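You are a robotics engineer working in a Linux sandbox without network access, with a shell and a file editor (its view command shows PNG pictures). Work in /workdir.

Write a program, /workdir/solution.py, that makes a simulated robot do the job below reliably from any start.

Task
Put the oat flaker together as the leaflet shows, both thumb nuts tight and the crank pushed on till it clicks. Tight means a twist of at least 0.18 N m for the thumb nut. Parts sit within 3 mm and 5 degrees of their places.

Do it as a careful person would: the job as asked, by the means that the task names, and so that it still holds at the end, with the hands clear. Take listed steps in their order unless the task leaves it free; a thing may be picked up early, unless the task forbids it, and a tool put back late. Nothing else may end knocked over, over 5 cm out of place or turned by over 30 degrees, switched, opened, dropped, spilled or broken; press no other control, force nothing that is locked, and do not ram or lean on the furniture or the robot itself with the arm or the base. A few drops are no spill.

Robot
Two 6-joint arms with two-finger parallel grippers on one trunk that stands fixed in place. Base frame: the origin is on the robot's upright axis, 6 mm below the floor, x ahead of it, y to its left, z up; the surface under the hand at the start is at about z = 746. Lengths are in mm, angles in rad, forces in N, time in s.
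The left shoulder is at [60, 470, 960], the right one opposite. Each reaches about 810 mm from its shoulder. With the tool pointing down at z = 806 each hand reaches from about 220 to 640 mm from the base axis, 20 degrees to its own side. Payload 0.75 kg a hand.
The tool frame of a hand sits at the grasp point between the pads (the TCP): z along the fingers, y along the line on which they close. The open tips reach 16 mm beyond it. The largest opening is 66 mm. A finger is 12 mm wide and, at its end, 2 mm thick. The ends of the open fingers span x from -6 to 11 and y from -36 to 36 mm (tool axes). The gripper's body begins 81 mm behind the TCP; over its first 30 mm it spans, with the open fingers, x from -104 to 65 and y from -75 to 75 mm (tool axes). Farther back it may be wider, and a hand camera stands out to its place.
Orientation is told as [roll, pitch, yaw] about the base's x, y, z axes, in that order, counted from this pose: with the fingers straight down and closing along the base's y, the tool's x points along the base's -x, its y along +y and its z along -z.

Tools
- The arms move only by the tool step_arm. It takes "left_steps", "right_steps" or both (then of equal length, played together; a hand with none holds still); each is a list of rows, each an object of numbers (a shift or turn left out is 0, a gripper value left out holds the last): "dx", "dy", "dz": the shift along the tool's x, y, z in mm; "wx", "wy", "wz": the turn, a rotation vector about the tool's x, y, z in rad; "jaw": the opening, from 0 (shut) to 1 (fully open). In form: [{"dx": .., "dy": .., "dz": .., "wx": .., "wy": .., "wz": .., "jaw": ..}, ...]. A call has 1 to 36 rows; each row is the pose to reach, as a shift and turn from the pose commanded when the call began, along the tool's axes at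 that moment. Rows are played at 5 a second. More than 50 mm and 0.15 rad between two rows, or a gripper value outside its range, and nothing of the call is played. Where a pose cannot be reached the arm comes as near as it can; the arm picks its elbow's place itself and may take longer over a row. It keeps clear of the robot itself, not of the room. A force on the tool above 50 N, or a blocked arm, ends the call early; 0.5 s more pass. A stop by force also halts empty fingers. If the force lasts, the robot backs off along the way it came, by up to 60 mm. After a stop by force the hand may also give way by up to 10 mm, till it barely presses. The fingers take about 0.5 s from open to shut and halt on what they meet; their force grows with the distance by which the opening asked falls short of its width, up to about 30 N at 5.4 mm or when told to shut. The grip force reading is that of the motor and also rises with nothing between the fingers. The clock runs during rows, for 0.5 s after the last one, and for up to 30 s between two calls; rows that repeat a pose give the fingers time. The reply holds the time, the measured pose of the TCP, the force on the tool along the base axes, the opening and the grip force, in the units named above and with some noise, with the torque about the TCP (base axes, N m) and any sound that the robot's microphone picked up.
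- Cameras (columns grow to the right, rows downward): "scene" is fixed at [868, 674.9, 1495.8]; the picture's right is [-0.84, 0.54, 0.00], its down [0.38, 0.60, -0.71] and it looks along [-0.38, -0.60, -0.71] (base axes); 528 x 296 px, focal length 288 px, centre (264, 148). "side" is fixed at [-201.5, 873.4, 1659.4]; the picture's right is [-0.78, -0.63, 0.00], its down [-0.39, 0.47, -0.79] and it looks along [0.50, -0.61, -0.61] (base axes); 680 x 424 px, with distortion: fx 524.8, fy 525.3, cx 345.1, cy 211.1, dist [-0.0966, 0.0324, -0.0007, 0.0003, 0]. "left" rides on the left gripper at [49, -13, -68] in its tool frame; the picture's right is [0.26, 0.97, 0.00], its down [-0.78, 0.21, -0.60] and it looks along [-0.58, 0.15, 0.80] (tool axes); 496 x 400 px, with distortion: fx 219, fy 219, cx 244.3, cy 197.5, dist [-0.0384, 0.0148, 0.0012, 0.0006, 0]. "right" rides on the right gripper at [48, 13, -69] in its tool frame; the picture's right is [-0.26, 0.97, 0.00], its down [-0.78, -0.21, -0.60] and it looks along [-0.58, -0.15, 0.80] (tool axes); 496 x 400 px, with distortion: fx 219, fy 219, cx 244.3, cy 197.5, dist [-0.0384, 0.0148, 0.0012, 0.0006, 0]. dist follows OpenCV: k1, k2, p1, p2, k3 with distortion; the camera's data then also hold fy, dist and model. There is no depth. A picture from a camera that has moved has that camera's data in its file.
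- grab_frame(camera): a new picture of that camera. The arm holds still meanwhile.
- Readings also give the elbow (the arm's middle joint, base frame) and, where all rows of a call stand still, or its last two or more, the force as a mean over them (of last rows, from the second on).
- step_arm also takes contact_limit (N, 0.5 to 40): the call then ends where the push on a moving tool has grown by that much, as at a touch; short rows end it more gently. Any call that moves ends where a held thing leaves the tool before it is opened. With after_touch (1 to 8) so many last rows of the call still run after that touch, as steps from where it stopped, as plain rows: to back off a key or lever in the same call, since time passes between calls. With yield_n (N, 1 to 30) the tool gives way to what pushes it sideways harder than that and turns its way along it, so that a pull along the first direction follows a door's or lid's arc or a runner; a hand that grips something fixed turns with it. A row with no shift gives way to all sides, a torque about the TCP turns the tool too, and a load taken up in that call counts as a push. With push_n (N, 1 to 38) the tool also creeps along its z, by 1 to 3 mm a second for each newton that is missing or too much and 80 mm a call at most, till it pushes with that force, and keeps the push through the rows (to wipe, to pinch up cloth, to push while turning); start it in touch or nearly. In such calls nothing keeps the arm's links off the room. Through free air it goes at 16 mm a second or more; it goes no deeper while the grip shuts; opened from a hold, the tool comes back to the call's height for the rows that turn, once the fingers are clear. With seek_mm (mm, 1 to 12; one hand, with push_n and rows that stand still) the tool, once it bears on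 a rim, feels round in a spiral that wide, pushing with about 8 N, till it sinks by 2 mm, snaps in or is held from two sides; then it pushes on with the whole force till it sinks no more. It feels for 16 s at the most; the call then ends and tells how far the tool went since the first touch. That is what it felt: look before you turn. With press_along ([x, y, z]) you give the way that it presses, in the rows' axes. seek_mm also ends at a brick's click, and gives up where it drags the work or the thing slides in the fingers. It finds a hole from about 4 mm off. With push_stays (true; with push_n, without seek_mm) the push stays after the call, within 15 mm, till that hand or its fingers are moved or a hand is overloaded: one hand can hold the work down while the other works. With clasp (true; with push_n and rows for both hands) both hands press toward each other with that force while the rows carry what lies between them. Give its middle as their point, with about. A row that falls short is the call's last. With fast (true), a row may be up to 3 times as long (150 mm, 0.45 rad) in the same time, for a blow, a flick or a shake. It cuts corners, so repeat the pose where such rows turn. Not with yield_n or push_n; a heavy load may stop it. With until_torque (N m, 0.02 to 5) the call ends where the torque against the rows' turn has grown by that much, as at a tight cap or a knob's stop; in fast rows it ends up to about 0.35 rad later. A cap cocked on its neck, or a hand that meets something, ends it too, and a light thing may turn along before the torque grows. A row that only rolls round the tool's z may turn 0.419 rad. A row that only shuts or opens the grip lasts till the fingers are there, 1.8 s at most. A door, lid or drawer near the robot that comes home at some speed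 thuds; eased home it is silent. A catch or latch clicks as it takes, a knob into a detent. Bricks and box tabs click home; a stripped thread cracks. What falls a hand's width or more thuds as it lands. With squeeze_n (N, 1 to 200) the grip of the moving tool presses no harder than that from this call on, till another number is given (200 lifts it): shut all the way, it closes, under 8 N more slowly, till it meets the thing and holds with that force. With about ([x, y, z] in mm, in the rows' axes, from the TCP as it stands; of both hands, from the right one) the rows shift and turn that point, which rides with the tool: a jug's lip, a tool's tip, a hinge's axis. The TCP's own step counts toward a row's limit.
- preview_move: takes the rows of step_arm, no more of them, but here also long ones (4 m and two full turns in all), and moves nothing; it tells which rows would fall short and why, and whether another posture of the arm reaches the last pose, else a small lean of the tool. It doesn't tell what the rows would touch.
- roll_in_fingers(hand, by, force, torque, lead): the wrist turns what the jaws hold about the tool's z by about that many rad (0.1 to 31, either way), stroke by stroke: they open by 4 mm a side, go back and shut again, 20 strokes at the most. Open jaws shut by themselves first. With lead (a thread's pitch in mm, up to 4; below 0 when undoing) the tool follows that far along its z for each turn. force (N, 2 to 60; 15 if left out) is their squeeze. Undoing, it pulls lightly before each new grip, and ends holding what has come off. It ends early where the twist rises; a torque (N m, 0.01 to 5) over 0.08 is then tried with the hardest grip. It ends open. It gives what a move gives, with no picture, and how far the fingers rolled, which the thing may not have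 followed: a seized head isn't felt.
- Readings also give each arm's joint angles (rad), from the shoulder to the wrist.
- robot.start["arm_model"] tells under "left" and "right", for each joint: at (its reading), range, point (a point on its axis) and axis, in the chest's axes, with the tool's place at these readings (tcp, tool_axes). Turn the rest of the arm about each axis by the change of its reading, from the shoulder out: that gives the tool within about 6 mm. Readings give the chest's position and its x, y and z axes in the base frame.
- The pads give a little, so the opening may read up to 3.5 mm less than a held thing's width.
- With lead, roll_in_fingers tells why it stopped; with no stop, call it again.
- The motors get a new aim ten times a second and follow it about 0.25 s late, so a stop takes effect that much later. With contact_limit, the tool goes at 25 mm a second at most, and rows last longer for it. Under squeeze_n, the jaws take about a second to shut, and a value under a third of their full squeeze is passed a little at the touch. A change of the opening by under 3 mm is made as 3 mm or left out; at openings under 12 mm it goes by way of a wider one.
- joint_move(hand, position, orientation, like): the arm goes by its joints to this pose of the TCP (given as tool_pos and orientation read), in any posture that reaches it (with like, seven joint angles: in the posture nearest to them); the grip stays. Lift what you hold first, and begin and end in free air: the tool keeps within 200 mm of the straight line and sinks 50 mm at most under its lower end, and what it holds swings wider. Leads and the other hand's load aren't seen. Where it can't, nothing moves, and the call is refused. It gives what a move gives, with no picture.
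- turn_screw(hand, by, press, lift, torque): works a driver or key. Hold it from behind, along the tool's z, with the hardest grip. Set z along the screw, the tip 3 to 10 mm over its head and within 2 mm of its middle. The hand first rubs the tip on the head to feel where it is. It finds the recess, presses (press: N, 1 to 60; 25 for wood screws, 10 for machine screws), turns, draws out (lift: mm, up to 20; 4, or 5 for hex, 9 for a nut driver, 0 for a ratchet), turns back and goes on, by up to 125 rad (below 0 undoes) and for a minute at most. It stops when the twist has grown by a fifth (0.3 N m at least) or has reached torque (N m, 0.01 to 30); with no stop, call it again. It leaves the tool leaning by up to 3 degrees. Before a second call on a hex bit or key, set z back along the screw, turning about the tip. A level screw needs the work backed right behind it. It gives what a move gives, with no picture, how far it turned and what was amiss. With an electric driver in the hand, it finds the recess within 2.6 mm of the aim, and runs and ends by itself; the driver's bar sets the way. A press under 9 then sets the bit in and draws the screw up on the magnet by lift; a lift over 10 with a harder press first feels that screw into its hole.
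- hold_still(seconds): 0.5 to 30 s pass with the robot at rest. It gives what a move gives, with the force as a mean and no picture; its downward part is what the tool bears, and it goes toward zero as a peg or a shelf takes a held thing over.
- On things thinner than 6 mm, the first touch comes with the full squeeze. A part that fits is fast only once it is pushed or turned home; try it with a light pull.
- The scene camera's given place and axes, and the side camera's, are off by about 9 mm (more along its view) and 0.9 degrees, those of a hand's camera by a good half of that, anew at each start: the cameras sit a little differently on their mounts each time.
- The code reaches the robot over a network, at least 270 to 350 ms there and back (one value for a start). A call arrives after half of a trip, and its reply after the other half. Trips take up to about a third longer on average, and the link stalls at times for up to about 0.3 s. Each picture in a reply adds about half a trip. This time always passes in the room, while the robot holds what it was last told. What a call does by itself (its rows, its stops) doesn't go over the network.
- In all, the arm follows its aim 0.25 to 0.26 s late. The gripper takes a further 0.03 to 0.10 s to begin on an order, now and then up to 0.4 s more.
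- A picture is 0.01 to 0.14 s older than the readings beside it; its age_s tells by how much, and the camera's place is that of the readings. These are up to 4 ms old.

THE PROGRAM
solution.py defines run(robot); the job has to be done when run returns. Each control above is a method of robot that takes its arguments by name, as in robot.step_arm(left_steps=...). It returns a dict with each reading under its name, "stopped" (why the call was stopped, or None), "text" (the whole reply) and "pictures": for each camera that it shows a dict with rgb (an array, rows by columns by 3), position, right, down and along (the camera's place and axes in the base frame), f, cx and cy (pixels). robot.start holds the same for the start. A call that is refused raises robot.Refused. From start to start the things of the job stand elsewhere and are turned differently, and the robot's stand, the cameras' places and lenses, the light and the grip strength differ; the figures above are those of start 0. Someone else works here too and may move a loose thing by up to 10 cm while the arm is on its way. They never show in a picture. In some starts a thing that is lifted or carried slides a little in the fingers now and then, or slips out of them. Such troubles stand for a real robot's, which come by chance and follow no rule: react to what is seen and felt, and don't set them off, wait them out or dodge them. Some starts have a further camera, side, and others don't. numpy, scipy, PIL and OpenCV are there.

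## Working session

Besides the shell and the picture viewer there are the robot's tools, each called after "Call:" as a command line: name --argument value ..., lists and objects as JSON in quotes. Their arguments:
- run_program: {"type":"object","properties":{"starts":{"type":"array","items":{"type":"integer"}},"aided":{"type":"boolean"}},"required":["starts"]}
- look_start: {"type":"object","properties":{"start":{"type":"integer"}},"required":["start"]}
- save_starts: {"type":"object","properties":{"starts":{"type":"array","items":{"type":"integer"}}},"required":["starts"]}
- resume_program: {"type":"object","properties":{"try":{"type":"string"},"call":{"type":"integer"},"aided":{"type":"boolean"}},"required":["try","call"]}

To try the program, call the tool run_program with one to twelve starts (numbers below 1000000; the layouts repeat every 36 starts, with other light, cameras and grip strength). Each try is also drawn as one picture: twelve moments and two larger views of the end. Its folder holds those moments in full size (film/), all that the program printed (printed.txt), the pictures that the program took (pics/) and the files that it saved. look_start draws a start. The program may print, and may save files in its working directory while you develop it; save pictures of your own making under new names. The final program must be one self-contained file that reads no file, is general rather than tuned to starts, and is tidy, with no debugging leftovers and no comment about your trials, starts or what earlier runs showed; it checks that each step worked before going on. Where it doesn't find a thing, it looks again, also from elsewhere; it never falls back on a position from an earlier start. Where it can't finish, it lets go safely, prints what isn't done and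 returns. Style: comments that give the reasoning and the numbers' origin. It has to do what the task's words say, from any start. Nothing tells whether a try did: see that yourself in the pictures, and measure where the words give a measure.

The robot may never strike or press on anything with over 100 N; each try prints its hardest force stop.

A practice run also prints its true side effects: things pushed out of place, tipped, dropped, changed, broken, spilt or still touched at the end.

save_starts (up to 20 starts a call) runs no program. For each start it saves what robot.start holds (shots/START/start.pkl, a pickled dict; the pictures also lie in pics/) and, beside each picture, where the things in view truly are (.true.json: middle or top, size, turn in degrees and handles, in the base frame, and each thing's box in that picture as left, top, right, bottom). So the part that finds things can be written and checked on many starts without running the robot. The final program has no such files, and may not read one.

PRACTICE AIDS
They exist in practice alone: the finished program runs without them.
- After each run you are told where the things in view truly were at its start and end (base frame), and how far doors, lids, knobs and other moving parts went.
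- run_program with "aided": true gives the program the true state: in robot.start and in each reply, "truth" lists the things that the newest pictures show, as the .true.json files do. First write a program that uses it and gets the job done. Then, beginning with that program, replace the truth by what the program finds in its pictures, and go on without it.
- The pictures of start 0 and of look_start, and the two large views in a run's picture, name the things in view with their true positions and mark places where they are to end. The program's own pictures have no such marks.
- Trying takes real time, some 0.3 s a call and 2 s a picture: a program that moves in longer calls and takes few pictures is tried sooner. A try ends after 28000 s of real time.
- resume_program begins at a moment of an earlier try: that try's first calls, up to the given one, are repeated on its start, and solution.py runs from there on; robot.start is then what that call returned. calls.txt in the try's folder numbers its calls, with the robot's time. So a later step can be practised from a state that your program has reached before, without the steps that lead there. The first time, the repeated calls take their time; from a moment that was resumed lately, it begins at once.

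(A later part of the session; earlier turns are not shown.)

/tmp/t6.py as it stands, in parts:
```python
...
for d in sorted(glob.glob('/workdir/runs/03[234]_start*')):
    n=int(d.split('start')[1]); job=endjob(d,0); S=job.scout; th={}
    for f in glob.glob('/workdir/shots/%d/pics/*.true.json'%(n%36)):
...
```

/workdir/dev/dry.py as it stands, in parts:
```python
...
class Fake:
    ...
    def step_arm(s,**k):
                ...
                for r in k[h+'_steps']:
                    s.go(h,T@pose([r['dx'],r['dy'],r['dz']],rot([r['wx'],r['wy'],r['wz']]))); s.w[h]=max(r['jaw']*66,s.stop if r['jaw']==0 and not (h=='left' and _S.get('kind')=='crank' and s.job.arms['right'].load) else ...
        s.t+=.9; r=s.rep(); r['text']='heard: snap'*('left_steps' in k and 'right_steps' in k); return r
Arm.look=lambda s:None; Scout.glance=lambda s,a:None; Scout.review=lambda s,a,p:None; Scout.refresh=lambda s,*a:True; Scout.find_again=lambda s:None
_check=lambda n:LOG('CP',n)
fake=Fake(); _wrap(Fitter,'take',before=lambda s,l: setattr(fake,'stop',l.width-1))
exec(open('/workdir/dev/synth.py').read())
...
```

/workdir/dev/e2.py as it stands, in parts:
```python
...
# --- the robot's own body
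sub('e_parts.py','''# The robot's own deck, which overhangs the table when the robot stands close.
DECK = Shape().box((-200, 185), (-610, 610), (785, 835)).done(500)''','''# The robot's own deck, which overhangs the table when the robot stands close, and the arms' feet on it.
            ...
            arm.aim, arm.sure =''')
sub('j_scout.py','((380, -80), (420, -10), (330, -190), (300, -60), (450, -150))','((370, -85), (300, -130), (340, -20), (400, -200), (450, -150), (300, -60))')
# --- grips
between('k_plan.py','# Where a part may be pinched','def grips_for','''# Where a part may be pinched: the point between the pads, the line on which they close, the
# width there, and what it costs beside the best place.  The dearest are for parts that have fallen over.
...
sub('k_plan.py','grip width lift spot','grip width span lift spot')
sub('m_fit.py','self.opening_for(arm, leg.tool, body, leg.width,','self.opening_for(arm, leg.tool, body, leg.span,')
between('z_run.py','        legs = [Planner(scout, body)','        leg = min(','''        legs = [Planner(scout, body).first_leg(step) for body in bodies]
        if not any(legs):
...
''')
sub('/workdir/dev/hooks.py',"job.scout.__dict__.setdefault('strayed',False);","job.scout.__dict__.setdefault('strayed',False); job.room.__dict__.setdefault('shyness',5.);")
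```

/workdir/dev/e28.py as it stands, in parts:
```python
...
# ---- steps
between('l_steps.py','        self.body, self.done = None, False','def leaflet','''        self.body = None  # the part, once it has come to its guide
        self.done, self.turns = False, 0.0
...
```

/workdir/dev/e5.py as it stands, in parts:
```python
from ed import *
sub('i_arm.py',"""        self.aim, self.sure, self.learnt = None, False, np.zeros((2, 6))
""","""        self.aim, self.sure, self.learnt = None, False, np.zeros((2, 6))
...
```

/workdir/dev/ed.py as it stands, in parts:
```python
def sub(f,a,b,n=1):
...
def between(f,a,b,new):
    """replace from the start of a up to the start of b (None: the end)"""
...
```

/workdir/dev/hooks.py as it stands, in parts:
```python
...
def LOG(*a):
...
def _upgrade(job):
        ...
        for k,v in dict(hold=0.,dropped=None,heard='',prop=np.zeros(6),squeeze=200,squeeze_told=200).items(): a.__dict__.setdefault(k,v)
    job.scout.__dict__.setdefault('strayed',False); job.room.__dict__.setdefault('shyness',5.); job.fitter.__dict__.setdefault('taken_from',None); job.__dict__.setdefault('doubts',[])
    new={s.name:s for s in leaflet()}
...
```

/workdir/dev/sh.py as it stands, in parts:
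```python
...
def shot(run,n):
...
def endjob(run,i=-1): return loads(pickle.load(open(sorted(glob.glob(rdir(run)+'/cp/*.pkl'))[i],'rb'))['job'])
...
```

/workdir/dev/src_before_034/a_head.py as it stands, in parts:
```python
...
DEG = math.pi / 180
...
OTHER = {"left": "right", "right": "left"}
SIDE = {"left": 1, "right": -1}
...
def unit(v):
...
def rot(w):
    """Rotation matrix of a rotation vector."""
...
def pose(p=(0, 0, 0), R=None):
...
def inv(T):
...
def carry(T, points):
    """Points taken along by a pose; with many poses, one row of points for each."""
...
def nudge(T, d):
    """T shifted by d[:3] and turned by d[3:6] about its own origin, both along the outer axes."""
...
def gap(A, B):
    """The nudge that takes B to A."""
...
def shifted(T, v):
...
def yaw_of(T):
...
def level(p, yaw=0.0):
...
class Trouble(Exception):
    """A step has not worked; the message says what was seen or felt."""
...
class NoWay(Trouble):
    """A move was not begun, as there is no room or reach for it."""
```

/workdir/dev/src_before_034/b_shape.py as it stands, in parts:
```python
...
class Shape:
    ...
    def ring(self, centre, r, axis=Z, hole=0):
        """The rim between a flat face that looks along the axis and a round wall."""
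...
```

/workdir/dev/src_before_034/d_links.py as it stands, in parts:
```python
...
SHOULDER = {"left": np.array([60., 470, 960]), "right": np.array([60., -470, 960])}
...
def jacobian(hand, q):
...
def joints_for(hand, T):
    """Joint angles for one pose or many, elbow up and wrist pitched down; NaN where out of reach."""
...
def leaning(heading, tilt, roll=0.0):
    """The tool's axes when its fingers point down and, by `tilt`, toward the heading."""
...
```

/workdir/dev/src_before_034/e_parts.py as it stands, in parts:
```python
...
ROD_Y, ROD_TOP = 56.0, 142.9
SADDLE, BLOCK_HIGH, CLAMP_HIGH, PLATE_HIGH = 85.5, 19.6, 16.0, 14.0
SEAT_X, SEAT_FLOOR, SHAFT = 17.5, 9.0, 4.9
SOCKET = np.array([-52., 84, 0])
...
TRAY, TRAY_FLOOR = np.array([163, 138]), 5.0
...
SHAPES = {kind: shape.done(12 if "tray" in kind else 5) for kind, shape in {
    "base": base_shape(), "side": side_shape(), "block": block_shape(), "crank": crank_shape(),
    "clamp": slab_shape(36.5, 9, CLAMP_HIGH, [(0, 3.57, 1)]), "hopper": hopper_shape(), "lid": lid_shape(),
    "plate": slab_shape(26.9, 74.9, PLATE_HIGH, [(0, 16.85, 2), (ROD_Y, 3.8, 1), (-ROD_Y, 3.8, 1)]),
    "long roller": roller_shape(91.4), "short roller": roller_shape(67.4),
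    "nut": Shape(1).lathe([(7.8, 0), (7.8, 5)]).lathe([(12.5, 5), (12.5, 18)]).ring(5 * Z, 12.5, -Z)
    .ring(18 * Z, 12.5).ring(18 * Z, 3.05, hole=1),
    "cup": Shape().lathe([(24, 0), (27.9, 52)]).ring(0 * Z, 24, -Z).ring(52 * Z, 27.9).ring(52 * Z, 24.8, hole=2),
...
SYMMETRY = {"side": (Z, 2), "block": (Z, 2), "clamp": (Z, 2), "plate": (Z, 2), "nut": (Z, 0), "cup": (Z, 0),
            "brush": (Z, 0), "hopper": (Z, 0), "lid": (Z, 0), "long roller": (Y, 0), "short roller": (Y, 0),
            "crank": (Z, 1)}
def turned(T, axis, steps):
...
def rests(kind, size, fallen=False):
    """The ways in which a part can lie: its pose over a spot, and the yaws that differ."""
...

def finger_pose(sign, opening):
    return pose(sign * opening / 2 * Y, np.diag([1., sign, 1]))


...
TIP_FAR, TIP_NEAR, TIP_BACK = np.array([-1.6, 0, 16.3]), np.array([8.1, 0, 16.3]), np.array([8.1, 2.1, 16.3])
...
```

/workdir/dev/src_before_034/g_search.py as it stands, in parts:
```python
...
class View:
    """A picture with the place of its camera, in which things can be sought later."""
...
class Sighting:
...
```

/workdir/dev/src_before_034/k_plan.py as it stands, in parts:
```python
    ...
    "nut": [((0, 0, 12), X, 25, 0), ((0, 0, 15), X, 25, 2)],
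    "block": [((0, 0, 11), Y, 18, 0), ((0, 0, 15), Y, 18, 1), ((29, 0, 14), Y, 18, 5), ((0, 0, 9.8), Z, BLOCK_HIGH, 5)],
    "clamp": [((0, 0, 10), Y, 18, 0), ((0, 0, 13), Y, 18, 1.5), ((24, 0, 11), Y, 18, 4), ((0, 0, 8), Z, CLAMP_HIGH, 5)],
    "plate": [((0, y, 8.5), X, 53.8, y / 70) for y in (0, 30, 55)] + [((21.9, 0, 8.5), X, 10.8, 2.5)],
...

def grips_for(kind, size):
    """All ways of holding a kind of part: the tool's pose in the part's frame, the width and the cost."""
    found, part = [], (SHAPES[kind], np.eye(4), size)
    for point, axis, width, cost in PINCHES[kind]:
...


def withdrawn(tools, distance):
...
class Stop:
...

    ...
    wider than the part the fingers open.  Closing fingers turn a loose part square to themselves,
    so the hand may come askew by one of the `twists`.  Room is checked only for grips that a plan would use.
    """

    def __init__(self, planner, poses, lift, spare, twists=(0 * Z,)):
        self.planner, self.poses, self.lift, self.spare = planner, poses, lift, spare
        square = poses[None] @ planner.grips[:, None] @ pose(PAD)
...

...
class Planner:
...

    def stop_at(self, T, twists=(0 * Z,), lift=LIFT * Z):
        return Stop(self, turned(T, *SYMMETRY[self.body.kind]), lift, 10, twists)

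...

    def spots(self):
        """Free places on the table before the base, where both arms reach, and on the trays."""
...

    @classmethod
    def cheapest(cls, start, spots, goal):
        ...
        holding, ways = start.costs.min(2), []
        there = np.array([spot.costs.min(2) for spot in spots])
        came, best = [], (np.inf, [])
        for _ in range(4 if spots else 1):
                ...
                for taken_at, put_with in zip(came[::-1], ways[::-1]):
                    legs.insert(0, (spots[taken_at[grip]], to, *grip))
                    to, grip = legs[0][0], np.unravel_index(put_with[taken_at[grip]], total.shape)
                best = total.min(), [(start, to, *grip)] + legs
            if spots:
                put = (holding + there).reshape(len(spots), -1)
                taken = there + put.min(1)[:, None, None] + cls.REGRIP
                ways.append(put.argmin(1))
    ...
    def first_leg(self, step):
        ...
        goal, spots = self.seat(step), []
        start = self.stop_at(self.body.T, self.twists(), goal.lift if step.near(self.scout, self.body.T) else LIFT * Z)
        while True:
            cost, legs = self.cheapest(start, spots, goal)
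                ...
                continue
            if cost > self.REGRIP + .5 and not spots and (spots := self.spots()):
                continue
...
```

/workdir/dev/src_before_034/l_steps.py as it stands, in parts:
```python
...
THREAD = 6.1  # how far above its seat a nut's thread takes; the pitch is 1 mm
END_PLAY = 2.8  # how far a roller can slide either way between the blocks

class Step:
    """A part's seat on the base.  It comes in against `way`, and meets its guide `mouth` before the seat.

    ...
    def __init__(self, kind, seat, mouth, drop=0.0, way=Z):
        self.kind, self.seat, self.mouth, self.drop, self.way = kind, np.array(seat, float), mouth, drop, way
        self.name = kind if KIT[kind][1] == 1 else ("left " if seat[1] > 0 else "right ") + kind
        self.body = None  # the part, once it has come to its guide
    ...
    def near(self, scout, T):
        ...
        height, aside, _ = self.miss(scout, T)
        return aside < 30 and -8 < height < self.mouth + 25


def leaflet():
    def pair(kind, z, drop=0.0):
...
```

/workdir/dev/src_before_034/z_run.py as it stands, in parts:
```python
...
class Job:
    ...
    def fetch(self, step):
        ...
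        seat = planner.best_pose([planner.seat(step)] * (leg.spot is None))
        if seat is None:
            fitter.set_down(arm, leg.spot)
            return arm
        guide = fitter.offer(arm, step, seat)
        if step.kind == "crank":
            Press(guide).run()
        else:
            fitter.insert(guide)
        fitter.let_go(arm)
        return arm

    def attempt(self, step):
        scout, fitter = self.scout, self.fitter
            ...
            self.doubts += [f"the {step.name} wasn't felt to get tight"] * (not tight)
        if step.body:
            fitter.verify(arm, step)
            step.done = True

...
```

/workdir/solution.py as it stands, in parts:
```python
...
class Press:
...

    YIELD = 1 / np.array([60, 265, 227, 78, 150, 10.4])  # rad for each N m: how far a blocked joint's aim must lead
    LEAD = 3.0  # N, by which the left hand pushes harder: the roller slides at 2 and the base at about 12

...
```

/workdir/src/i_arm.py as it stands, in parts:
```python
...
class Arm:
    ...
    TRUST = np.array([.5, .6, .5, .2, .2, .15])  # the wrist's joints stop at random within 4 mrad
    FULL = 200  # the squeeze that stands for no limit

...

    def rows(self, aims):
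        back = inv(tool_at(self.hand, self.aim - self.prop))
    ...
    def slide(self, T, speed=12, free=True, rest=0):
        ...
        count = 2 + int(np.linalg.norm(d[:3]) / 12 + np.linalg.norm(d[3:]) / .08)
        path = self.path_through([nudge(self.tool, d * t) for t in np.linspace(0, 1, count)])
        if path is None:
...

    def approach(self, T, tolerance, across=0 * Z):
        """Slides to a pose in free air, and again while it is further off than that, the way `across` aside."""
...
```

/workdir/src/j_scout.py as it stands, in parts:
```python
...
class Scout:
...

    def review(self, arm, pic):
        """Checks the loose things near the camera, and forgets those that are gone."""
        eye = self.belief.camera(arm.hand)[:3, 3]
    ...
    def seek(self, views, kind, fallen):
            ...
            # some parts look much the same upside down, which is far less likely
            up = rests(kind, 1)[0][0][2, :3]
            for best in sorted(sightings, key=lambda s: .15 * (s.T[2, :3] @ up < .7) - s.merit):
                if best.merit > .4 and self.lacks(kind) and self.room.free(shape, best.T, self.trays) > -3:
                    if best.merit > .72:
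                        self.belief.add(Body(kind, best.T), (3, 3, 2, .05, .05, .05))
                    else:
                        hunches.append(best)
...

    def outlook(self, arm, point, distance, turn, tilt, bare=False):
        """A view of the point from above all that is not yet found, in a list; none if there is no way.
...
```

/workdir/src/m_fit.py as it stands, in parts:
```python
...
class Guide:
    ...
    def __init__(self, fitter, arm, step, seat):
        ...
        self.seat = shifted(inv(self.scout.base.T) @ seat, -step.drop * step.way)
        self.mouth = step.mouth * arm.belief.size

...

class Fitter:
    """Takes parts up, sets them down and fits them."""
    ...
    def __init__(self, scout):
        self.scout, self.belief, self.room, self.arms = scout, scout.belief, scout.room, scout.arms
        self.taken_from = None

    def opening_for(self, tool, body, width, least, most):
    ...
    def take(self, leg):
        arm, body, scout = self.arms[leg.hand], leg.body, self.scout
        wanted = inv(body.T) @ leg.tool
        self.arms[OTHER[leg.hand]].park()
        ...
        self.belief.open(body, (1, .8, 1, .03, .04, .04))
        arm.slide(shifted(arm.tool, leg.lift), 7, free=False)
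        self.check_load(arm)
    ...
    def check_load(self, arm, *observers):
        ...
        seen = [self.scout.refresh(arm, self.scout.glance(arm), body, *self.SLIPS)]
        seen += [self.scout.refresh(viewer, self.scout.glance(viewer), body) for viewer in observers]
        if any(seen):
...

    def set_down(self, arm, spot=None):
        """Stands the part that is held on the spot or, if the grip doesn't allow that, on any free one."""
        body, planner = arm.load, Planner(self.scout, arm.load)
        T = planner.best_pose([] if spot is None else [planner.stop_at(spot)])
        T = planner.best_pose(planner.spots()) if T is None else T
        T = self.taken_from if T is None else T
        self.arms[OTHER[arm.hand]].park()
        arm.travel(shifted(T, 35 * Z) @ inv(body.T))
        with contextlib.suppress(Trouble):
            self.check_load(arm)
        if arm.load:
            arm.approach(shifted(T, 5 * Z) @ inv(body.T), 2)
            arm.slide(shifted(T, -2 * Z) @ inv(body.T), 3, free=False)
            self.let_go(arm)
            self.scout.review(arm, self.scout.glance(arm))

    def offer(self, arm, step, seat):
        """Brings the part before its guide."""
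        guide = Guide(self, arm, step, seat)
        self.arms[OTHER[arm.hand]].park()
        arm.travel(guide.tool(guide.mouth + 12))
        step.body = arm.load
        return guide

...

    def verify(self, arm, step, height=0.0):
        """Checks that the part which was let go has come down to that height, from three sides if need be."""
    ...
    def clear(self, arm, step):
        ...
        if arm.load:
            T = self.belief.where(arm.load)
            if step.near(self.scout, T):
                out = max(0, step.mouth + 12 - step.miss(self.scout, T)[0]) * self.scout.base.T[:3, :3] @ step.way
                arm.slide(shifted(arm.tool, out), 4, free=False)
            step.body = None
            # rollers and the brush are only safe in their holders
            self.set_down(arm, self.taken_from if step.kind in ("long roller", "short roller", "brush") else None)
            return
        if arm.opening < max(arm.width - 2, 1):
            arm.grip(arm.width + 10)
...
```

```bash
cd /workdir; sed -i "s#^    n=int(d.split#    if not glob.glob(d+'/cp/*'): continue\n    n=int(d.split#" /tmp/t6.py; python /tmp/t6.py
```

```text
033_start10 nut 32/24 e17; 033_start12 nut 13/0 e27; 033_start14 nut 18/0 e60; 033_start14 nut 22/0 e48; 033_start22 nut 18/0 e22; 033_start28 nut 6/0 e24; 033_start29 nut 14/0 e17; 033_start29 nut 28/0 e44; 033_start3 nut 12/0 e62; 033_start32 nut 6/7 e7; 033_start8 nut 5/0 e70; 033_start8 nut 16/6 e9; 034_start0 nut 8/0 e56; 034_start0 nut 6/0 e50; 034_start14 nut 36/0 e64; 034_start21 cup 13/11 e17; 034_start25 nut 25/24 e17; 034_start25 nut 10/0 e25; 034_start29 nut 18/0 e17; 034_start29 nut 27/0 e42
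0 short roller 90; 0 long roller 90; 1 short roller 90; 1 long roller 90; 2 short roller 90; 2 long roller 90; 3 short roller 90; 3 long roller 90; 4 short roller 90; 4 long roller 90; 4 thumb nut 42; 5 short roller 90; 5 long roller 90; 6 short roller 90; 6 long roller 90; 7 short roller 90; 7 long roller 90; 8 short roller 90; 8 long roller 90; 8 thumb nut 6; 9 short roller 90; 9 long roller 90; 10 short roller 90; 10 long roller 90; 10 thumb nut 24; 11 short roller 90; 11 long roller 90; 12 short roller 90; 12 long roller 90; 13 short roller 90; 13 long roller 90; 13 thumb nut 25; 14 short roller 90; 14 long roller 90; 15 short roller 90; 15 long roller 90; 16 short roller 90; 16 long roller 90; 17 short roller 90; 17 long roller 90; 17 thumb nut 42; 17 thumb nut 23; 18 short roller 90; 18 long roller 90; 18 thumb nut 7; 19 short roller 90; 19 long roller 90; 19 thumb nut 42; 20 short roller 90; 20 long roller 90; 21 flake cup 11; 21 short roller 90; 21 long roller 90; 22 short roller 90; 22 long roller 90; 23 short roller 90; 23 long roller 90; 24 short roller 90; 24 long roller 90; 25 short roller 90; 25 long roller 90; 25 thumb nut 24; 26 short roller 90; 26 long roller 90; 27 short roller 90; 27 long roller 90; 27 thumb nut 42; 28 short roller 90; 28 long roller 90; 29 short roller 90; 29 long roller 90; 30 short roller 90; 30 long roller 90; 31 short roller 90; 31 long roller 90; 32 short roller 90; 32 long roller 90; 32 thumb nut 7; 33 short roller 90; 33 long roller 90; 34 short roller 90; 34 long roller 90; 35 short roller 90; 35 long roller 90; 
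```

```bash
cd /workdir; cat > /tmp/t7.py <<'E'
import sys; sys.path.insert(0,'/workdir/dev')
from sh import *
out=[]
for d in sorted(glob.glob('/workdir/runs/0[23]?_start*'))[int(sys.argv[1])::2]:
    if not glob.glob(d+'/cp/*') or 'CHECKPOINT prepared' not in open(d+'/log.txt').read() or d<'/workdir/runs/024': continue
    n=int(d.split('start')[1]); job=endjob(d,0); S=job.scout; th={}
    for f in glob.glob('/workdir/shots/%d/pics/*.true.json'%(n%36)):
        for t in json.load(open(f))['things']: th[t['name'],tuple(t['centre'])]=t
    L=open(d+'/log.txt').read().split('CHECKPOINT prepared')[0]; ns=[int(l.split()[3]) for l in L.split('\n') if ' PIC ' in l and 'left' in l][5:]
    views=[]
    for i in ns:
        pic,hand,j=shot(d,i); j.scout.refresh(j.arms[hand],pic,j.scout.base); v=View(j.belief,hand,pic); v.belief=job.belief; views.append(v)
    for b in S.of_kind('nut'):
        c=carry(b.T,b.shape.middle); ts=[t for t in th.values() if t['name'].endswith(b.kind)]
        t=min(ts,key=lambda t:np.linalg.norm(t['centre']-c))
        edge=min((abs(e),e) for tr in S.trays for e in [(np.abs(carry(inv(tr.T),c)[:2])-TRAY*job.belief.size+3).max()])[1]
        tilt=lambda T:math.acos(min(1,T[2,2]))/DEG
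        if tilt(b.T)>8 or t['tilt']>3:
            a=Sighting('nut',pose(c-b.shape.middle),(4,4,3,.01,.01,.1),views,[b]); l=Sighting('nut',b.T,(4,4,3,.2,.2,.1),views,[b]); l2=Sighting('nut',b.T,(4,4,3,.02,.02,.1),views,[b])
            print('%s true %d e%.0f | level %.2f | loose %.2f (%.0f) | fixed %.2f (%.0f) w%.1f'%(d.split('/')[-1],t['tilt'],edge,a.merit,l.merit,tilt(l.T),l2.merit,tilt(l2.T),a.weight),flush=True)
E
(python /tmp/t7.py 0 > /tmp/a.txt 2>&1 & python /tmp/t7.py 1 > /tmp/b.txt 2>&1; wait); cat /tmp/a.txt /tmp/b.txt | sort -k3n
```

```text
031_start22 true 0 e23 | level 1.03 | loose 0.96 (8) | fixed 0.83 (15) w2.2
031_start3 true 0 e61 | level 1.02 | loose 1.03 (5) | fixed 0.92 (12) w2.6
031_start6 true 0 e-24 | level 0.92 | loose 0.93 (6) | fixed 0.60 (30) w2.0
033_start12 true 0 e27 | level 0.87 | loose 0.84 (6) | fixed 0.74 (13) w3.4
033_start14 true 0 e48 | level 0.99 | loose 1.02 (2) | fixed 0.74 (22) w2.2
033_start14 true 0 e60 | level 0.93 | loose 0.86 (13) | fixed 0.75 (18) w1.3
033_start22 true 0 e22 | level 1.05 | loose 1.00 (9) | fixed 0.82 (18) w2.0
033_start29 true 0 e17 | level 0.80 | loose 0.85 (11) | fixed 0.75 (14) w1.4
033_start29 true 0 e44 | level 0.62 | loose 0.80 (26) | fixed 0.65 (28) w1.0
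033_start3 true 0 e62 | level 1.04 | loose 1.03 (5) | fixed 0.94 (12) w2.5
034_start0 true 0 e56 | level 1.03 | loose 1.05 (5) | fixed 0.99 (8) w3.0
034_start14 true 0 e64 | level 0.97 | loose 0.71 (39) | fixed 0.70 (36) w1.3
034_start25 true 0 e25 | level 0.83 | loose 0.90 (8) | fixed 0.87 (10) w3.0
034_start29 true 0 e17 | level 0.80 | loose 0.82 (13) | fixed 0.74 (18) w1.4
034_start29 true 0 e42 | level 0.58 | loose 0.80 (26) | fixed 0.61 (26) w1.0
031_start8 true 6 e-9 | level 0.82 | loose 0.85 (16) | fixed 0.88 (17) w1.1
033_start8 true 6 e-9 | level 0.79 | loose 0.86 (15) | fixed 0.85 (16) w1.2
031_start32 true 7 e-6 | level 0.79 | loose 0.97 (10) | fixed 0.89 (16) w1.5
033_start32 true 7 e-7 | level 0.84 | loose 1.01 (8) | fixed 0.94 (6) w2.6
031_start10 true 24 e17 | level 0.47 | loose 0.92 (32) | fixed 0.92 (33) w1.7
031_start25 true 24 e18 | level 0.54 | loose 0.93 (23) | fixed 0.91 (22) w4.5
033_start10 true 24 e17 | level 0.49 | loose 0.91 (32) | fixed 0.90 (32) w1.7
034_start25 true 24 e17 | level 0.55 | loose 0.92 (23) | fixed 0.90 (25) w4.5
```

```bash
cd /workdir/dev; cat > /tmp/e3.py <<'E'
import sys; sys.path.insert(0,'/workdir/dev')
from ed import *
# ---- parts
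sub('e_parts.py','''    .ring(18 * Z, 12.5).ring(18 * Z, 3.05, hole=1),''','''    .ring(18 * Z, 12.5).ring(18 * Z, 3.05, hole=1).ring(0 * Z, 7.8, -Z).ring(0 * Z, 3.05, -Z, hole=1),''')
sub('e_parts.py','''def finger_pose(''','''def square_rests(kind, size):
    return [(rest, yaws) for rest, yaws in rests(kind, size, True) if np.abs(rest[2, :3]).max() > .99]


def tipped(T, centre, turn):
    return pose(centre, rot(turn)) @ shifted(T, -centre)


def levelled(kind, T):
    """A part's pose after it has tipped onto its nearest face."""
    ups = np.concatenate([turned(rest, *SYMMETRY[kind])[:, 2, :3] for rest, _ in square_rests(kind, 1)])
    up = T[:3, :3] @ ups[np.argmax(ups @ T[2, :3])]
    return tipped(T, carry(T, SHAPES[kind].middle), unit(np.cross(up, Z)) * math.acos(min(1, up[2])))


def upright(kind, T):
    return T[2, :3] @ rests(kind, 1)[0][0][2, :3] > .7


# Parts that look much alike on another face: the height of the axis along x, and the turns about it in degrees.
TWINS = {"nut": (11.5, [180]), "clamp": (CLAMP_HIGH / 2, [90, -90]), "block": (BLOCK_HIGH / 2, [90, -90, 180])}


def finger_pose(''')
# ---- scout
sub('j_scout.py','''            up = rests(kind, 1)[0][0][2, :3]
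            for best in sorted(sightings, key=lambda s: .15 * (s.T[2, :3] @ up < .7) - s.merit):''','''            for best in sorted(sightings, key=lambda s: -s.merit - .15 * upright(kind, s.T)):''')
sub('j_scout.py','''                        self.belief.add(Body(kind, best.T), (3, 3, 2, .05, .05, .05))
''','''                        self.admit(best, order)
''')
sub('j_scout.py','''    def outlook(''','''    def admit(self, sighting, views):
        """Pictures tell a small part's tilt poorly, so it counts as lying flat unless it plainly leans, as on a rim."""
        kind, middle = sighting.kind, carry(sighting.T, SHAPES[sighting.kind].middle)
        beyond = [(np.abs(carry(inv(tray.T), middle)[:2]) - TRAY * self.belief.size).max() for tray in self.trays]
        by_rim = any(abs(distance + 3) < SHAPES[kind].radius + 6 for distance in beyond)
        flat = Sighting(kind, levelled(kind, sighting.T), (4, 4, 3, .01, .01, .1), views)
        if flat.merit > sighting.merit - (.12 if by_rim else .3):
            self.belief.add(Body(kind, flat.T), (3, 3, 2, .015, .015, .05))
        else:
            self.belief.add(Body(kind, sighting.T), (3, 3, 2, .12, .12, .05))

    def reconsider(self, body, views, line, width):
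        """Says whether close views, and the part's width along that line, show it to lie on another face."""
        kind, size, (height, turns) = body.kind, self.belief.size, TWINS[body.kind]
        twins = [body.T @ tipped(np.eye(4), height * size * Z, turn * DEG * X) for turn in turns]
        twins = [body.T] + [T for T in twins if np.linalg.norm(gap(levelled(kind, T), T)[3:]) < .5]
        sightings = [Sighting(kind, T, (2, 2, 2, .03, .03, .05), views, [body]) for T in twins]
        felt = [abs(np.ptp(carry(T, body.shape.hull * size) @ line) - width) < 1 for T in twins]
        best = np.argmax([s.merit + .25 * fits + .15 * upright(kind, s.T) + .05 * (s is sightings[0])
                          for s, fits in zip(sightings, felt)])
        LOG('TWINS', kind, best, np.array([s.merit for s in sightings]), [int(f) for f in felt])
        if best:
            body.T = sightings[best].T
            self.belief.open(body, (3, 3, 2, .015, .015, .15))
        return best > 0

    def outlook(''')
sub('j_scout.py','''    def review(self, arm, pic):
        """Checks the loose things near the camera, and forgets those that are gone."""''','''    def review(self, arm, pic):
        """Checks the loose things near the camera, which may have been shoved or turned; forgets those that are gone."""''')
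# ---- steps
between('l_steps.py','''    """A part's seat on the base.''','''        self.name =''','''    """A part's seat on the base.  It comes in against `way`, and has to pass `rims` that far before the seat.

    `drop` is how far before the seat it may be let go, where the fingers have no room to go on.
    """

    def __init__(self, kind, seat, *rims, drop=0.0, way=Z):
        self.kind, self.seat, self.drop, self.way = kind, np.array(seat, float), drop, way
        self.mouth, self.rims = rims[0], rims
''')
between('l_steps.py','def leaflet():',None,'''    def threads(self, scout, T):
        """Whether a part at T is on the rod, so that it can't fall off."""
        height, aside, _ = self.miss(scout, T)
        return self.seat[2] + self.mouth > ROD_TOP - 1 > self.seat[2] and height < self.mouth * scout.belief.size - 4 and aside < 5


def leaflet():
    def pair(kind, z, *rims, drop=0.0):
        return [Step(kind, (0, y, z), ROD_TOP - z, *rims, drop=drop) for y in (ROD_Y, -ROD_Y)]

    # The two rollers are one step; with the rear one in first, the hand can lean away from it.
    # First a roller's ends have to pass between the blocks, then its shafts into their slots.
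    rollers = [Step(kind, (x, 0, AXLE_Z), 22, 10.5, drop=2) for kind, x in (("short roller", SEAT_X), ("long roller", -SEAT_X))]
    return ([Step("cup", (0, 0, -RECESS), RECESS)] + pair("side", -GROOVE, GROOVE) + pair("block", BLOCK_Z) + rollers
            + pair("clamp", CLAMP_Z, drop=3) + [Step("plate", (0, 0, PLATE_Z), ROD_TOP - PLATE_Z)]
            + pair("nut", NUT_Z, drop=THREAD) + [Step("hopper", (0, 0, HOPPER_Z), 15), Step("lid", (0, 0, HOPPER_Z + 79), 7)]
            + [Step("crank", (-SEAT_X, -76, AXLE_Z), 15.4 + END_PLAY, drop=END_PLAY, way=-Y), Step("brush", SOCKET, 21.7)])


''')
sub('l_steps.py','''< self.mouth + 25


    def threads''','''< self.mouth + 25

    def threads''')
# ---- arm
sub('i_arm.py','''    FULL = 200''','''    YIELD = 1 / np.array([60, 265, 227, 78, 150, 10.4])  # rad for each N m: how far a blocked joint's aim must lead
    FULL = 200''')
sub('i_arm.py','''    def rows(self, aims):''','''    def lead(self, force):
        """What to add to the aims for the tool to press with that force."""
        return self.YIELD * (force @ jacobian(self.hand, self.joints)[:3]) / 1000

    def rows(self, aims):''')
between('i_arm.py','''        path = self.path_through([nudge(self.tool, d * t)''','''    def approach(''','''        # with a nearly straight wrist the joints turn fast, which takes finer steps
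        for steps in (count, 8 * count):
            path = self.path_through([nudge(self.tool, d * t) for t in np.linspace(0, 1, steps)])
            if path is not None:
                return self.follow(path[1:], speed, free, rest)
        raise NoWay(f"the {self.hand} arm can't go straight there")

''')
# ---- guide
between('m_fit.py','''        self.mouth = step.mouth * arm.belief.size''','''class Fitter:''','''        self.rims = [rim * arm.belief.size for rim in step.rims]
        self.aside = 0 * X  # how far the way was felt to lie from where it was seen

    def tool(self, height, aside=0 * X, turn=0.0):
        offset = np.r_[height * self.step.way + self.aside + aside, turn * self.step.way]
        return self.scout.base.T @ nudge(self.seat, offset) @ inv(self.body.T)

    @property
    def place(self):
        return gap(inv(self.scout.base.T) @ self.arm.belief.where(self.body), self.seat)[:3]

    @property
    def reached(self):
        return self.place @ self.step.way

    def push(self, height):
        self.arm.belief.jolt(self.scout.flaker, (.7, .7, .1, .001, .001, .007))
        self.arm.slide(self.tool(height), 2 if abs(self.reached - height) < 15 else 4, free=False, rest=1)

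    def stir(self, reach, force):
        """Rubs the part lightly over what it bears on, till it sinks.

        The arm is too soft round its waist to drag a part that way against friction.  So the part
        is shaken the stiff way, and while it slides it also drifts across, to one side and the other.
        """
        arm, way, stall, base = self.arm, self.step.way, self.reached, self.scout.base.T[:3, :3]
        stiff = unit(np.cross(way, np.cross(Z, (arm.tool[:3, 3] - SHOULDER[arm.hand]) @ base)))
        for rows in np.arange(1, 81).reshape(-1, 8):
            drifts = np.interp(rows, (0, 16, 48, 80), (0, .45, -.9, .9))[:, None] * np.cross(way, stiff)
            path = arm.path_through([
                self.tool(stall, reach * (drift + math.sin(i * math.pi / 4) * stiff), .006 * reach * math.sin(i / 2))
                for i, drift in zip(rows, drifts)])
            if path is None:
                return
            arm.send([aim + arm.lead(-force * base @ way) for aim in arm.aims_for(path)[0]])
            LOG('   at', self.place)
            if self.reached < stall - 1.5:
                self.aside = self.place - self.reached * way
                return

    def enter(self, rim, *observers):
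        """Gets the part past a rim, whose height is known to about 3 mm."""
        depth = min(10, rim - self.step.drop + 2)
        for reach in (4, -4, 5.5, -5.5):
            self.aside = 0 * X
            self.arm.approach(self.tool(rim + 7), 3)
            self.fitter.check_load(self.arm, *observers)
            self.scout.confirm()
            self.arm.approach(self.tool(rim + 4), 1, across=self.step.way)
            self.push(rim - 5)
            stall = self.reached
            if stall > rim - 3:
                self.stir(reach, 2.5)
            second = rim - self.reached  #DEV
            self.push(rim - depth)
            LOG('ENTRY', self.step.name, (4, -4, 5.5, -5.5).index(reach), 'depth %.1f/%.1f/%.1f of %.1f' % (rim - stall, second, rim - self.reached, depth))
            if self.reached < np.clip(stall, rim, rim + 4) - .45 * depth:
                return
            self.push(rim + 7)
        raise Trouble(f"the {self.step.name} doesn't find its way in")

    def lower(self, height):
        """Goes down the guide in stages; a part that cocks and jams on the way is eased and shaken."""
        for reach in (2, -2.5, 3, 0):
            stages = np.linspace(self.reached, height, 2 + int(abs(self.reached - height) / 25))
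            for stage in stages[1:]:
                if self.reached > stage + 1:
                    self.push(stage)
                if self.reached > stage + 4:
                    break
            else:
                return
            LOG('JAM', self.step.name, self.reached, stage)
            self.push(self.reached + 1)
            self.fitter.check_load(self.arm)
            self.aside = 0 * X
            if reach and self.reached > height + 4:
                self.push(self.reached - 5)
                self.stir(reach, 3.5)
        # from a little way up it may still settle by its own weight
        if self.reached > height + 25:
            raise Trouble(f"the {self.step.name} jams on its way down")


''')
# ---- fitter
sub('m_fit.py','''        self.taken_from = None
''','''        self.taken_from = self.taken_with = None  # the part's pose and the tool's at the last grip
''')
between('m_fit.py','''        wanted = inv(body.T) @ leg.tool''','''        arm.slide(shifted(arm.tool, leg.lift)''','''        wanted, views = inv(body.T) @ leg.tool, []
        self.arms[OTHER[leg.hand]].park()
        arm.opening = self.opening_for(leg.tool, body, leg.span, 7, 30)
        arm.travel(withdrawn(leg.tool, 55))
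        self.belief.loosen(body, (2.5, 2.5, 1.5, .01, .01, .03))
        for back in (22, 0):
            pic = scout.glance(arm)
            scout.review(arm, pic)
            scout.confirm()
            views.append(View(self.belief, arm.hand, pic))
            arm.approach(withdrawn(body.T @ wanted, back), 2 + back / 10)
        arm.grip(0)
        width = arm.width + .45  # as the pads give
        if body.kind in TWINS and scout.reconsider(body, views, (body.T @ leg.grip)[:3, 1], width):
            raise Trouble(f"the {body.kind} lies on another face than it seemed")
        if not -4 < width - leg.width < 6.5:
            self.belief.loosen(body, (4, 4, 2, .05, .05, .1))
            raise Trouble(f"the fingers closed to {arm.width:.0f} mm on the {body.kind}")
        # the fingers square the part up to themselves, but leave it as it was within their plane
        offset = gap(inv(body.T @ wanted) @ arm.tool, np.eye(4)) * [1, 0, 1, 0, 1, 0]
        self.taken_from, self.taken_with, arm.hold = body.T, arm.tool, arm.width
        body.T, body.hand = inv(leg.grip @ nudge(np.eye(4), offset)), arm.hand
        self.belief.open(body, (1, .8, 1, .03, .03 + self.belief.doubt(body)[3:5].max(), .04))
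''')
sub('m_fit.py','''self.scout.glance(viewer), body) for viewer in observers]''','''self.scout.glance(viewer), body, *self.SLIPS * (not seen[0]))
                 for viewer in observers]''')
between('m_fit.py','''    def set_down(''','''    def offer(''','''    def set_down(self, arm, spot=None):
        """Stands the part that is held on the spot or, if the grip doesn't allow that, on any free one."""
        body, planner = arm.load, Planner(self.scout, arm.load)
        T = planner.best_pose([] if spot is None else [planner.stop_at(spot, spare=4)])
        for any_face in (False, True):
            T = planner.best_pose(planner.spots(any_face)) if T is None else T
        T = self.taken_with @ body.T if T is None else T
        self.arms[OTHER[arm.hand]].park()
        arm.travel(shifted(T, 35 * Z) @ inv(body.T))
        with contextlib.suppress(Trouble):
            self.check_load(arm)
        if arm.load:
            arm.approach(shifted(T, 5 * Z) @ inv(body.T), 2)
            arm.slide(shifted(T, -2 * Z) @ inv(body.T), 3, free=False)
            self.let_go(arm)
            flat = levelled(body.kind, body.T)
            flat[2, 3] += carry(T, body.shape.hull)[:, 2].min() - carry(flat, body.shape.hull)[:, 2].min()
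            fall = np.linalg.norm(gap(flat, body.T)[3:])
            body.T = flat
            self.belief.open(body, (3 + 8 * fall, 3 + 8 * fall, 2, .02, .02, .05 + .3 * fall))
            self.scout.review(arm, self.scout.glance(arm))

''')
between('m_fit.py','''    def offer(''','''    def verify(''','''    def offer(self, guide):
        """Brings the part before its guide."""
        self.arms[OTHER[guide.arm.hand]].park()
        guide.arm.travel(guide.tool(guide.rims[0] + 12))
        guide.step.body = guide.body

    def insert(self, guide):
        """Lines the part up with both cameras, and takes it down to its seat."""
        step, other = guide.step, self.arms[OTHER[guide.arm.hand]]
        if step.threads(self.scout, self.belief.where(guide.body)):
            step.body = guide.body
        else:
            self.offer(guide)
            self.scout.watch(other, guide.body)
            guide.enter(guide.rims[0], other)
            other.park()
        for rim in guide.rims[1:]:
            guide.lower(rim + 7)
            guide.enter(rim)
        guide.lower(step.drop)
        LOG('SEAT', step.name, 'height %.1f' % guide.reached)

''')
sub('m_fit.py','''            T = self.belief.where(arm.load)
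            if step.near''','''            T = self.belief.where(arm.load)
            if step.threads(self.scout, T):
                # pulled up, it might jam and take the flaker along
                step.body = arm.load
                return self.let_go(arm)
            if step.near''')
sub('m_fit.py','''            self.set_down(arm, self.taken_from if step.kind in ("long roller", "short roller", "brush") else None)
            return
''','''            return self.set_down(arm, self.taken_from if step.kind in ("long roller", "short roller", "brush") else None)
''')
# ---- planner
sub('k_plan.py','''((29, 0, 14), Y, 18, 5), ((0, 0, 9.8), Z, BLOCK_HIGH, 5)],''','''((29, 0, 14), Y, 18, 5), ((0, 0, 4.5), Y, 18, 5),
              ((0, 4.5, 9.8), Z, BLOCK_HIGH, 5)],''')
sub('k_plan.py','''((0, 0, 8), Z, CLAMP_HIGH, 5)]''','''((0, 4.5, 8), Z, CLAMP_HIGH, 5)]''')
sub('k_plan.py','''

def grips_for(''','''# Parts that the hand can't turn from face to face are let go aslant and tip the rest of the way:
# by so many degrees, some less than would balance them on their edge.
TIPS = {"block": 36, "clamp": 38, "nut": 22}


def grips_for(''')
sub('k_plan.py','''    so the hand may come askew by one of the `twists`.  Room is checked only for grips that a plan would use.
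    """
''','''    so the hand may come askew by one of the `twists`.  Room is checked only for grips that a plan
    would use.  `then` is the stop at which a part that was let go here comes to rest.
    """
''')
sub('k_plan.py','''self.lift, self.spare = planner, poses, lift, spare''','''self.lift, self.spare, self.then = planner, poses, lift, spare, self''')
sub('k_plan.py','''lift=LIFT * Z):
        return Stop(self, turned(T, *SYMMETRY[self.body.kind]), lift, 10, twists)''','''lift=LIFT * Z, spare=10):
        return Stop(self, turned(T, *SYMMETRY[self.body.kind]), lift, spare, twists)''')
between('k_plan.py','''    def spots(self):''','''    @classmethod''','''    def spots(self, any_face):
        """Free places on the table before the base, where both arms reach, and on the trays."""
        body, scout, found = self.body, self.scout, []
        points = carry(self.room.frame, [(-140, y, 0) for y in (0, 50, -50, 100, -100)]
                       + [(x, y, 0) for x in (-120, -40, 40) for y in (240, -240)])
        points[:, 2] = scout.floor_under(points)
        for point, (rest, yaws) in itertools.product(points, square_rests(body.kind, self.size)[:None if any_face else 1]):
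            for yaw in np.arange(0, yaws[-1] + .01, 30 * DEG):
                T = level(point, yaw) @ rest
                if self.room.free(body.shape, T, [body] + scout.trays) > 12 and self.room.free(body.shape, T, [body]) > 1:
                    found.append(self.stop_at(T))
                    if any_face and body.kind in TIPS:
                        found += [self.aslant(found[-1], sign * TIPS[body.kind] * DEG) for sign in (1, -1)]
        return found

    def aslant(self, spot, angle):
        """The stop from which the part tips onto that spot."""
        T, hull = spot.poses[0], self.body.shape.hull * self.size
        U = tipped(T, carry(T, self.body.shape.middle), angle * T[:3, 0])
        stop = self.stop_at(shifted(U, (carry(T, hull)[:, 2].min() - carry(U, hull)[:, 2].min() + 2) * Z), spare=4)
        stop.then = spot
        stop.costs += 2
        return stop

''')
sub('k_plan.py','''        there = np.array([spot.costs.min(2) for spot in spots])
''','''        putting, taking = (np.array([stop.costs.min(2) for stop in stops]) for stops in (spots, [s.then for s in spots]))
''')
sub('k_plan.py','''                    legs.insert(0, (spots[taken_at[grip]], to, *grip))
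                    to, grip = legs[0][0], np.unravel''','''                    legs.insert(0, (spots[taken_at[grip]].then, to, *grip))
                    to, grip = spots[taken_at[grip]], np.unravel''')
sub('k_plan.py','''(holding + there).reshape''','''(holding + putting).reshape''')
sub('k_plan.py','''taken = there + put''','''taken = taking + put''')
sub('k_plan.py','''        start = self.stop_at(self.body.T, self.twists(), goal.lift if step.near(self.scout, self.body.T) else LIFT * Z)
''','''        lift = goal.lift if step.near(self.scout, self.body.T) else LIFT * Z
        start = self.stop_at(self.body.T, self.twists(), 7 * Z if step.threads(self.scout, self.body.T) else lift)
''')
sub('k_plan.py','''(spots := self.spots()):''','''(spots := self.spots(not upright(self.body.kind, self.body.T))):''')
E
python /tmp/e3.py; cat > ../src/o_crank.py <<'E'
# ---------------------------------------------------------------- the crank

class Press:
    """Pushes the crank on till it clicks.

    That takes more than the loose base stands, so the shut left fingers hold against the shaft's
    other end.  As they also meet the clamp above it, they leave the roller about mid-way in its play.
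    """

    LEAD = 3.0  # N, by which the left hand pushes harder: the roller slides at 2 and the base at about 12

    def __init__(self, fitter):
        self.fitter, self.scout, self.stands = fitter, fitter.scout, {}
        self.left, self.right = fitter.arms["left"], fitter.arms["right"]

    @property
    def axis(self):
        return self.scout.base.T[:3, 1]

    @property
    def clicked(self):
        return any(sound in self.left.heard + self.right.heard for sound in ("snap", "click"))

    def touch(self, arm, body, point, tip):
        """Sets that edge of the shut fingertips against a point on the end of the shaft or the hub."""
        scout, out, yaw = self.scout, SIDE[arm.hand] * self.axis, yaw_of(self.scout.base.T)

        def tool(R, back):
            return pose(scout.on_base(point) + back * out - R @ tip, R)

        axes = np.array([leaning(yaw - SIDE[arm.hand] * turn * DEG, tilt * DEG)
                         for turn in (105, 90, 75, 60, 45) for tilt in (45, 55, 65, 75, 85)])
        near, far = (np.array([tool(R, back) for R in axes]) for back in (5, 25))
        costs = np.maximum(strain(arm.hand, near), strain(arm.hand, far)) + 2 * axes[:, :, 2] @ out
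        costs[arm.room.clearance(arm.hand, near, 0, but=[body], cap=3) < 1.5] = np.inf
        if costs.min() == np.inf:
            raise NoWay(f"the {arm.hand} hand can't reach the end of the {body.kind}")
        R, arm.opening = axes[costs.argmin()], 0.0
        arm.travel(tool(R, 25))
        scout.glance(arm)
        scout.confirm()
        arm.approach(tool(R, 9), 1.5, across=out)
        arm.slide(tool(R, -2), 2, free=False, rest=1)
        self.stands[arm] = pose(arm.tool[:3, 3] - out, R)
        self.squeeze([1, 1])
        LOG('BRACE', arm.hand, gap(arm.tool, tool(R, 0))[:3], R[:, 2], costs.min())

    def brace(self):
        self.touch(self.left, self.scout.of_kind("long roller")[0], (-SEAT_X, ROD_Y + 9, AXLE_Z + 1.5), TIP_NEAR)

    def squeeze(self, forces):
        """Presses along the shaft with one force for each row."""
        moves = {}
        for arm, T in self.stands.items():
            rest = arm.aims_for([joints_for(arm.hand, T)])[0][0]
            moves[arm] = [rest + arm.lead(self.axis * (force if arm is self.right else -force - self.LEAD)) for force in forces]
        list(moves)[-1].play(moves, fast=True)

    def pulse(self, forces):
        """Pushes ever harder, and briefly, as an arm that stays far behind its aim for 0.6 s counts as blocked."""
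        R = self.right.tool[:3, :3]
        for force in forces:
            if not self.clicked:
                self.stands[self.right] = pose(self.right.tool[:3, 3] + 1.5 * self.axis, R)
                with contextlib.suppress(Stopped):
                    self.squeeze([5, force, force, 4, 1])
                LOG('PRESS', force, self.clicked, carry(inv(self.scout.base.T), self.right.tool[:3, 3]), self.right.width)

    def leave(self, arm):
        arm.slide(shifted(arm.tool, 25 * SIDE[arm.hand] * self.axis), 6, free=False)
        self.scout.belief.jolt(self.scout.flaker, (2, 2, .1, .001, .001, .02))

    def put_on(self, guide):
        """Slides the crank onto its shaft, as hard as the grip on its hub allows."""
        self.fitter.offer(guide)
        self.brace()
        self.left.heard = self.right.heard = ""
        guide.enter(guide.rims[0])
        guide.push(END_PLAY + 1)
        self.pulse((8, 11, 14, 17))
        self.fitter.let_go(self.right)
        self.leave(self.left)
        self.left.park()

    def drive(self, crank):
        """Pushes on the end of the hub."""
        self.brace()
        end = carry(inv(self.scout.base.T) @ crank.T, -24 * self.scout.belief.size * Y) / self.scout.belief.size
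        self.touch(self.right, crank, (-SEAT_X, end[1], AXLE_Z), TIP_FAR)
        self.pulse((14, 18, 22, 26, 30, 34, 38))
        self.leave(self.right)
        self.leave(self.left)
        self.left.park()
        self.right.withdraw()


E
cat > /tmp/e4.py <<'E'
import sys; sys.path.insert(0,'/workdir/dev')
from ed import *
between('z_run.py','''        if seat is None:''','''    def attempt(''','''        if seat is None:
            fitter.set_down(arm, leg.spot)
        elif step.kind == "crank":
            Press(fitter).put_on(Guide(fitter, arm, step, seat))
        else:
            fitter.insert(Guide(fitter, arm, step, seat))
            fitter.let_go(arm)
        return arm

''')
sub('z_run.py','''        if step.body:
            fitter.verify(arm, step)
''','''        if step.body and step.kind == "crank" and not Press(fitter).clicked:
            arm = self.arms["right"]
            for _ in range(2):
                if not (press := Press(fitter)).clicked:
                    fitter.verify(arm, step, SNAP)
                    press.drive(step.body)
            self.doubts += ["the crank wasn't heard to click"] * (not press.clicked)
        if step.body:
            fitter.verify(arm, step)
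''')
sub('l_steps.py','''END_PLAY = 2.8''','''SNAP = 5.0  # how far before its seat the crank's catch meets the shaft
END_PLAY = 2.8''')
E
python /tmp/e4.py; grep -h -E "PRESS|heard: snap" ../runs/033_start{0,3,14,20,22,29}/log.txt | cut -c1-60 | awk '{$1="";$2="";printf "%s;",$0}'
```

```text
  PRESS 8 1.31 20.10;  TEXT step_arm heard: snap;  PRESS 11 0.61 20.10;  PRESS 8 1.51 19.90;  PRESS 11 1.36 19.90;  PRESS 14 1.28 19.90;  PRESS 17 1.28 19.90;  PRESS 20 1.26 19.90;  PRESS 23 1.16 19.90;  PRESS 26 1.18 19.90;  PRESS 29 1.31 19.90;  PRESS 32 1.03 19.90;  PRESS 32 0.88 19.90;  PRESS 8 2.16 19.90;  TEXT step_arm heard: snap;  PRESS 11 0.97 19.90;  PRESS 8 1.54 20.00;  PRESS 11 1.34 20.00;  TEXT step_arm heard: snap;  PRESS 14 0.84 20.00;  PRESS 8 0.98 20.60;  PRESS 11 0.68 20.60;  TEXT step_arm heard: snap;  PRESS 14 -0.47 20.60;  PRESS 8 1.20 21.20;  TEXT step_arm heard: snap;  PRESS 11 0.53 21.20;  PRESS 8 1.75 21.30;  PRESS 11 1.32 21.30;  PRESS 14 1.14 21.30;  PRESS 17 1.33 21.30;  PRESS 20 1.32 21.30;  PRESS 23 1.30 21.30;  TEXT step_arm heard: snap | stopped in row 4 (le;  PRESS 26 1.07 21.30;
```

```bash
cd /workdir/dev; cat > /tmp/e5.py <<'E'
import sys; sys.path.insert(0,'/workdir/dev')
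from ed import *
sub('l_steps.py','''SNAP = 5.0  # how far before its seat the crank's catch meets the shaft
''','')
between('z_run.py','''        if step.body and step.kind == "crank"''','''        if step.body:
            fitter.verify(arm, step)
''','''        if step.body and step.kind == "crank":
            arm, press = self.arms["right"], Press(fitter)
            for _ in range(2):
                if not press.clicked:
                    fitter.verify(arm, step, END_PLAY)
                    press.drive(step.body)
            self.doubts += ["the crank wasn't heard to click"] * (not press.clicked)
''')
D='/workdir/dev/dry.py'
sub(D,"not (h=='left' and _S.get('kind')=='crank' and s.job.arms['right'].load)","not (_S.get('kind')=='crank' and any(st.kind=='crank' and st.body for st in s.job.steps) and not s.job.arms[h].load)")
sub(D,"('left_steps' in k and 'right_steps' in k)","('left_steps' in k and 'right_steps' in k and not s.job.arms['right'].load)")
sub(D,"_check=lambda","View=lambda *a:None; Scout.reconsider=lambda *a:False\n_check=lambda")
sub(D,"l.width-1)","l.width-.45)")
sub('/workdir/dev/hooks.py',"job.fitter.__dict__.setdefault('taken_from',None);","job.fitter.__dict__.setdefault('taken_from',None); job.fitter.__dict__.setdefault('taken_with',None);")
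E
python /tmp/e5.py; ./mk.sh; (timeout 570 python dry.py 0 1 2 3 4 5 7 8 9 10 > /tmp/a.txt 2>&1 & timeout 570 python dry.py 11 12 13 14 15 16 17 18 19 20 > /tmp/b.txt 2>&1; wait); cat /tmp/a.txt /tmp/b.txt
```

```text
0 ok calls 670 sim 1993 cpu 36 legs 19 []  
1 ok calls 655 sim 1935 cpu 36 legs 19 []  
2 ok calls 672 sim 1964 cpu 56 legs 22 []  
3 ok calls 682 sim 2002 cpu 44 legs 23 [(12.3, 'block')]  
4 ok calls 137 sim 404 cpu 14 legs 17 [] NOT DONE  right block /tmp/dry8513
5 ok calls 645 sim 1904 cpu 44 legs 19 [(12.4, 'block')]  
7 ok calls 632 sim 1917 cpu 41 legs 19 []  
8 ok calls 662 sim 1961 cpu 39 legs 19 []  
9 ok calls 647 sim 1900 cpu 36 legs 19 []  
10 ok calls 639 sim 1881 cpu 40 legs 19 []  
11 ok calls 640 sim 1870 cpu 34 legs 18 []  
12 ok calls 635 sim 1891 cpu 35 legs 17 []  
13 ok calls 641 sim 1882 cpu 34 legs 19 []  
14 ok calls 623 sim 1813 cpu 38 legs 18 []  
15 ok calls 642 sim 1879 cpu 37 legs 19 []  
16 ok calls 647 sim 1920 cpu 41 legs 19 []  
17 ok calls 638 sim 1856 cpu 38 legs 18 []  
18 ok calls 647 sim 1908 cpu 38 legs 19 []  
19 ok calls 650 sim 1923 cpu 43 legs 19 []  
20 ok calls 624 sim 1834 cpu 34 legs 17 []  
```

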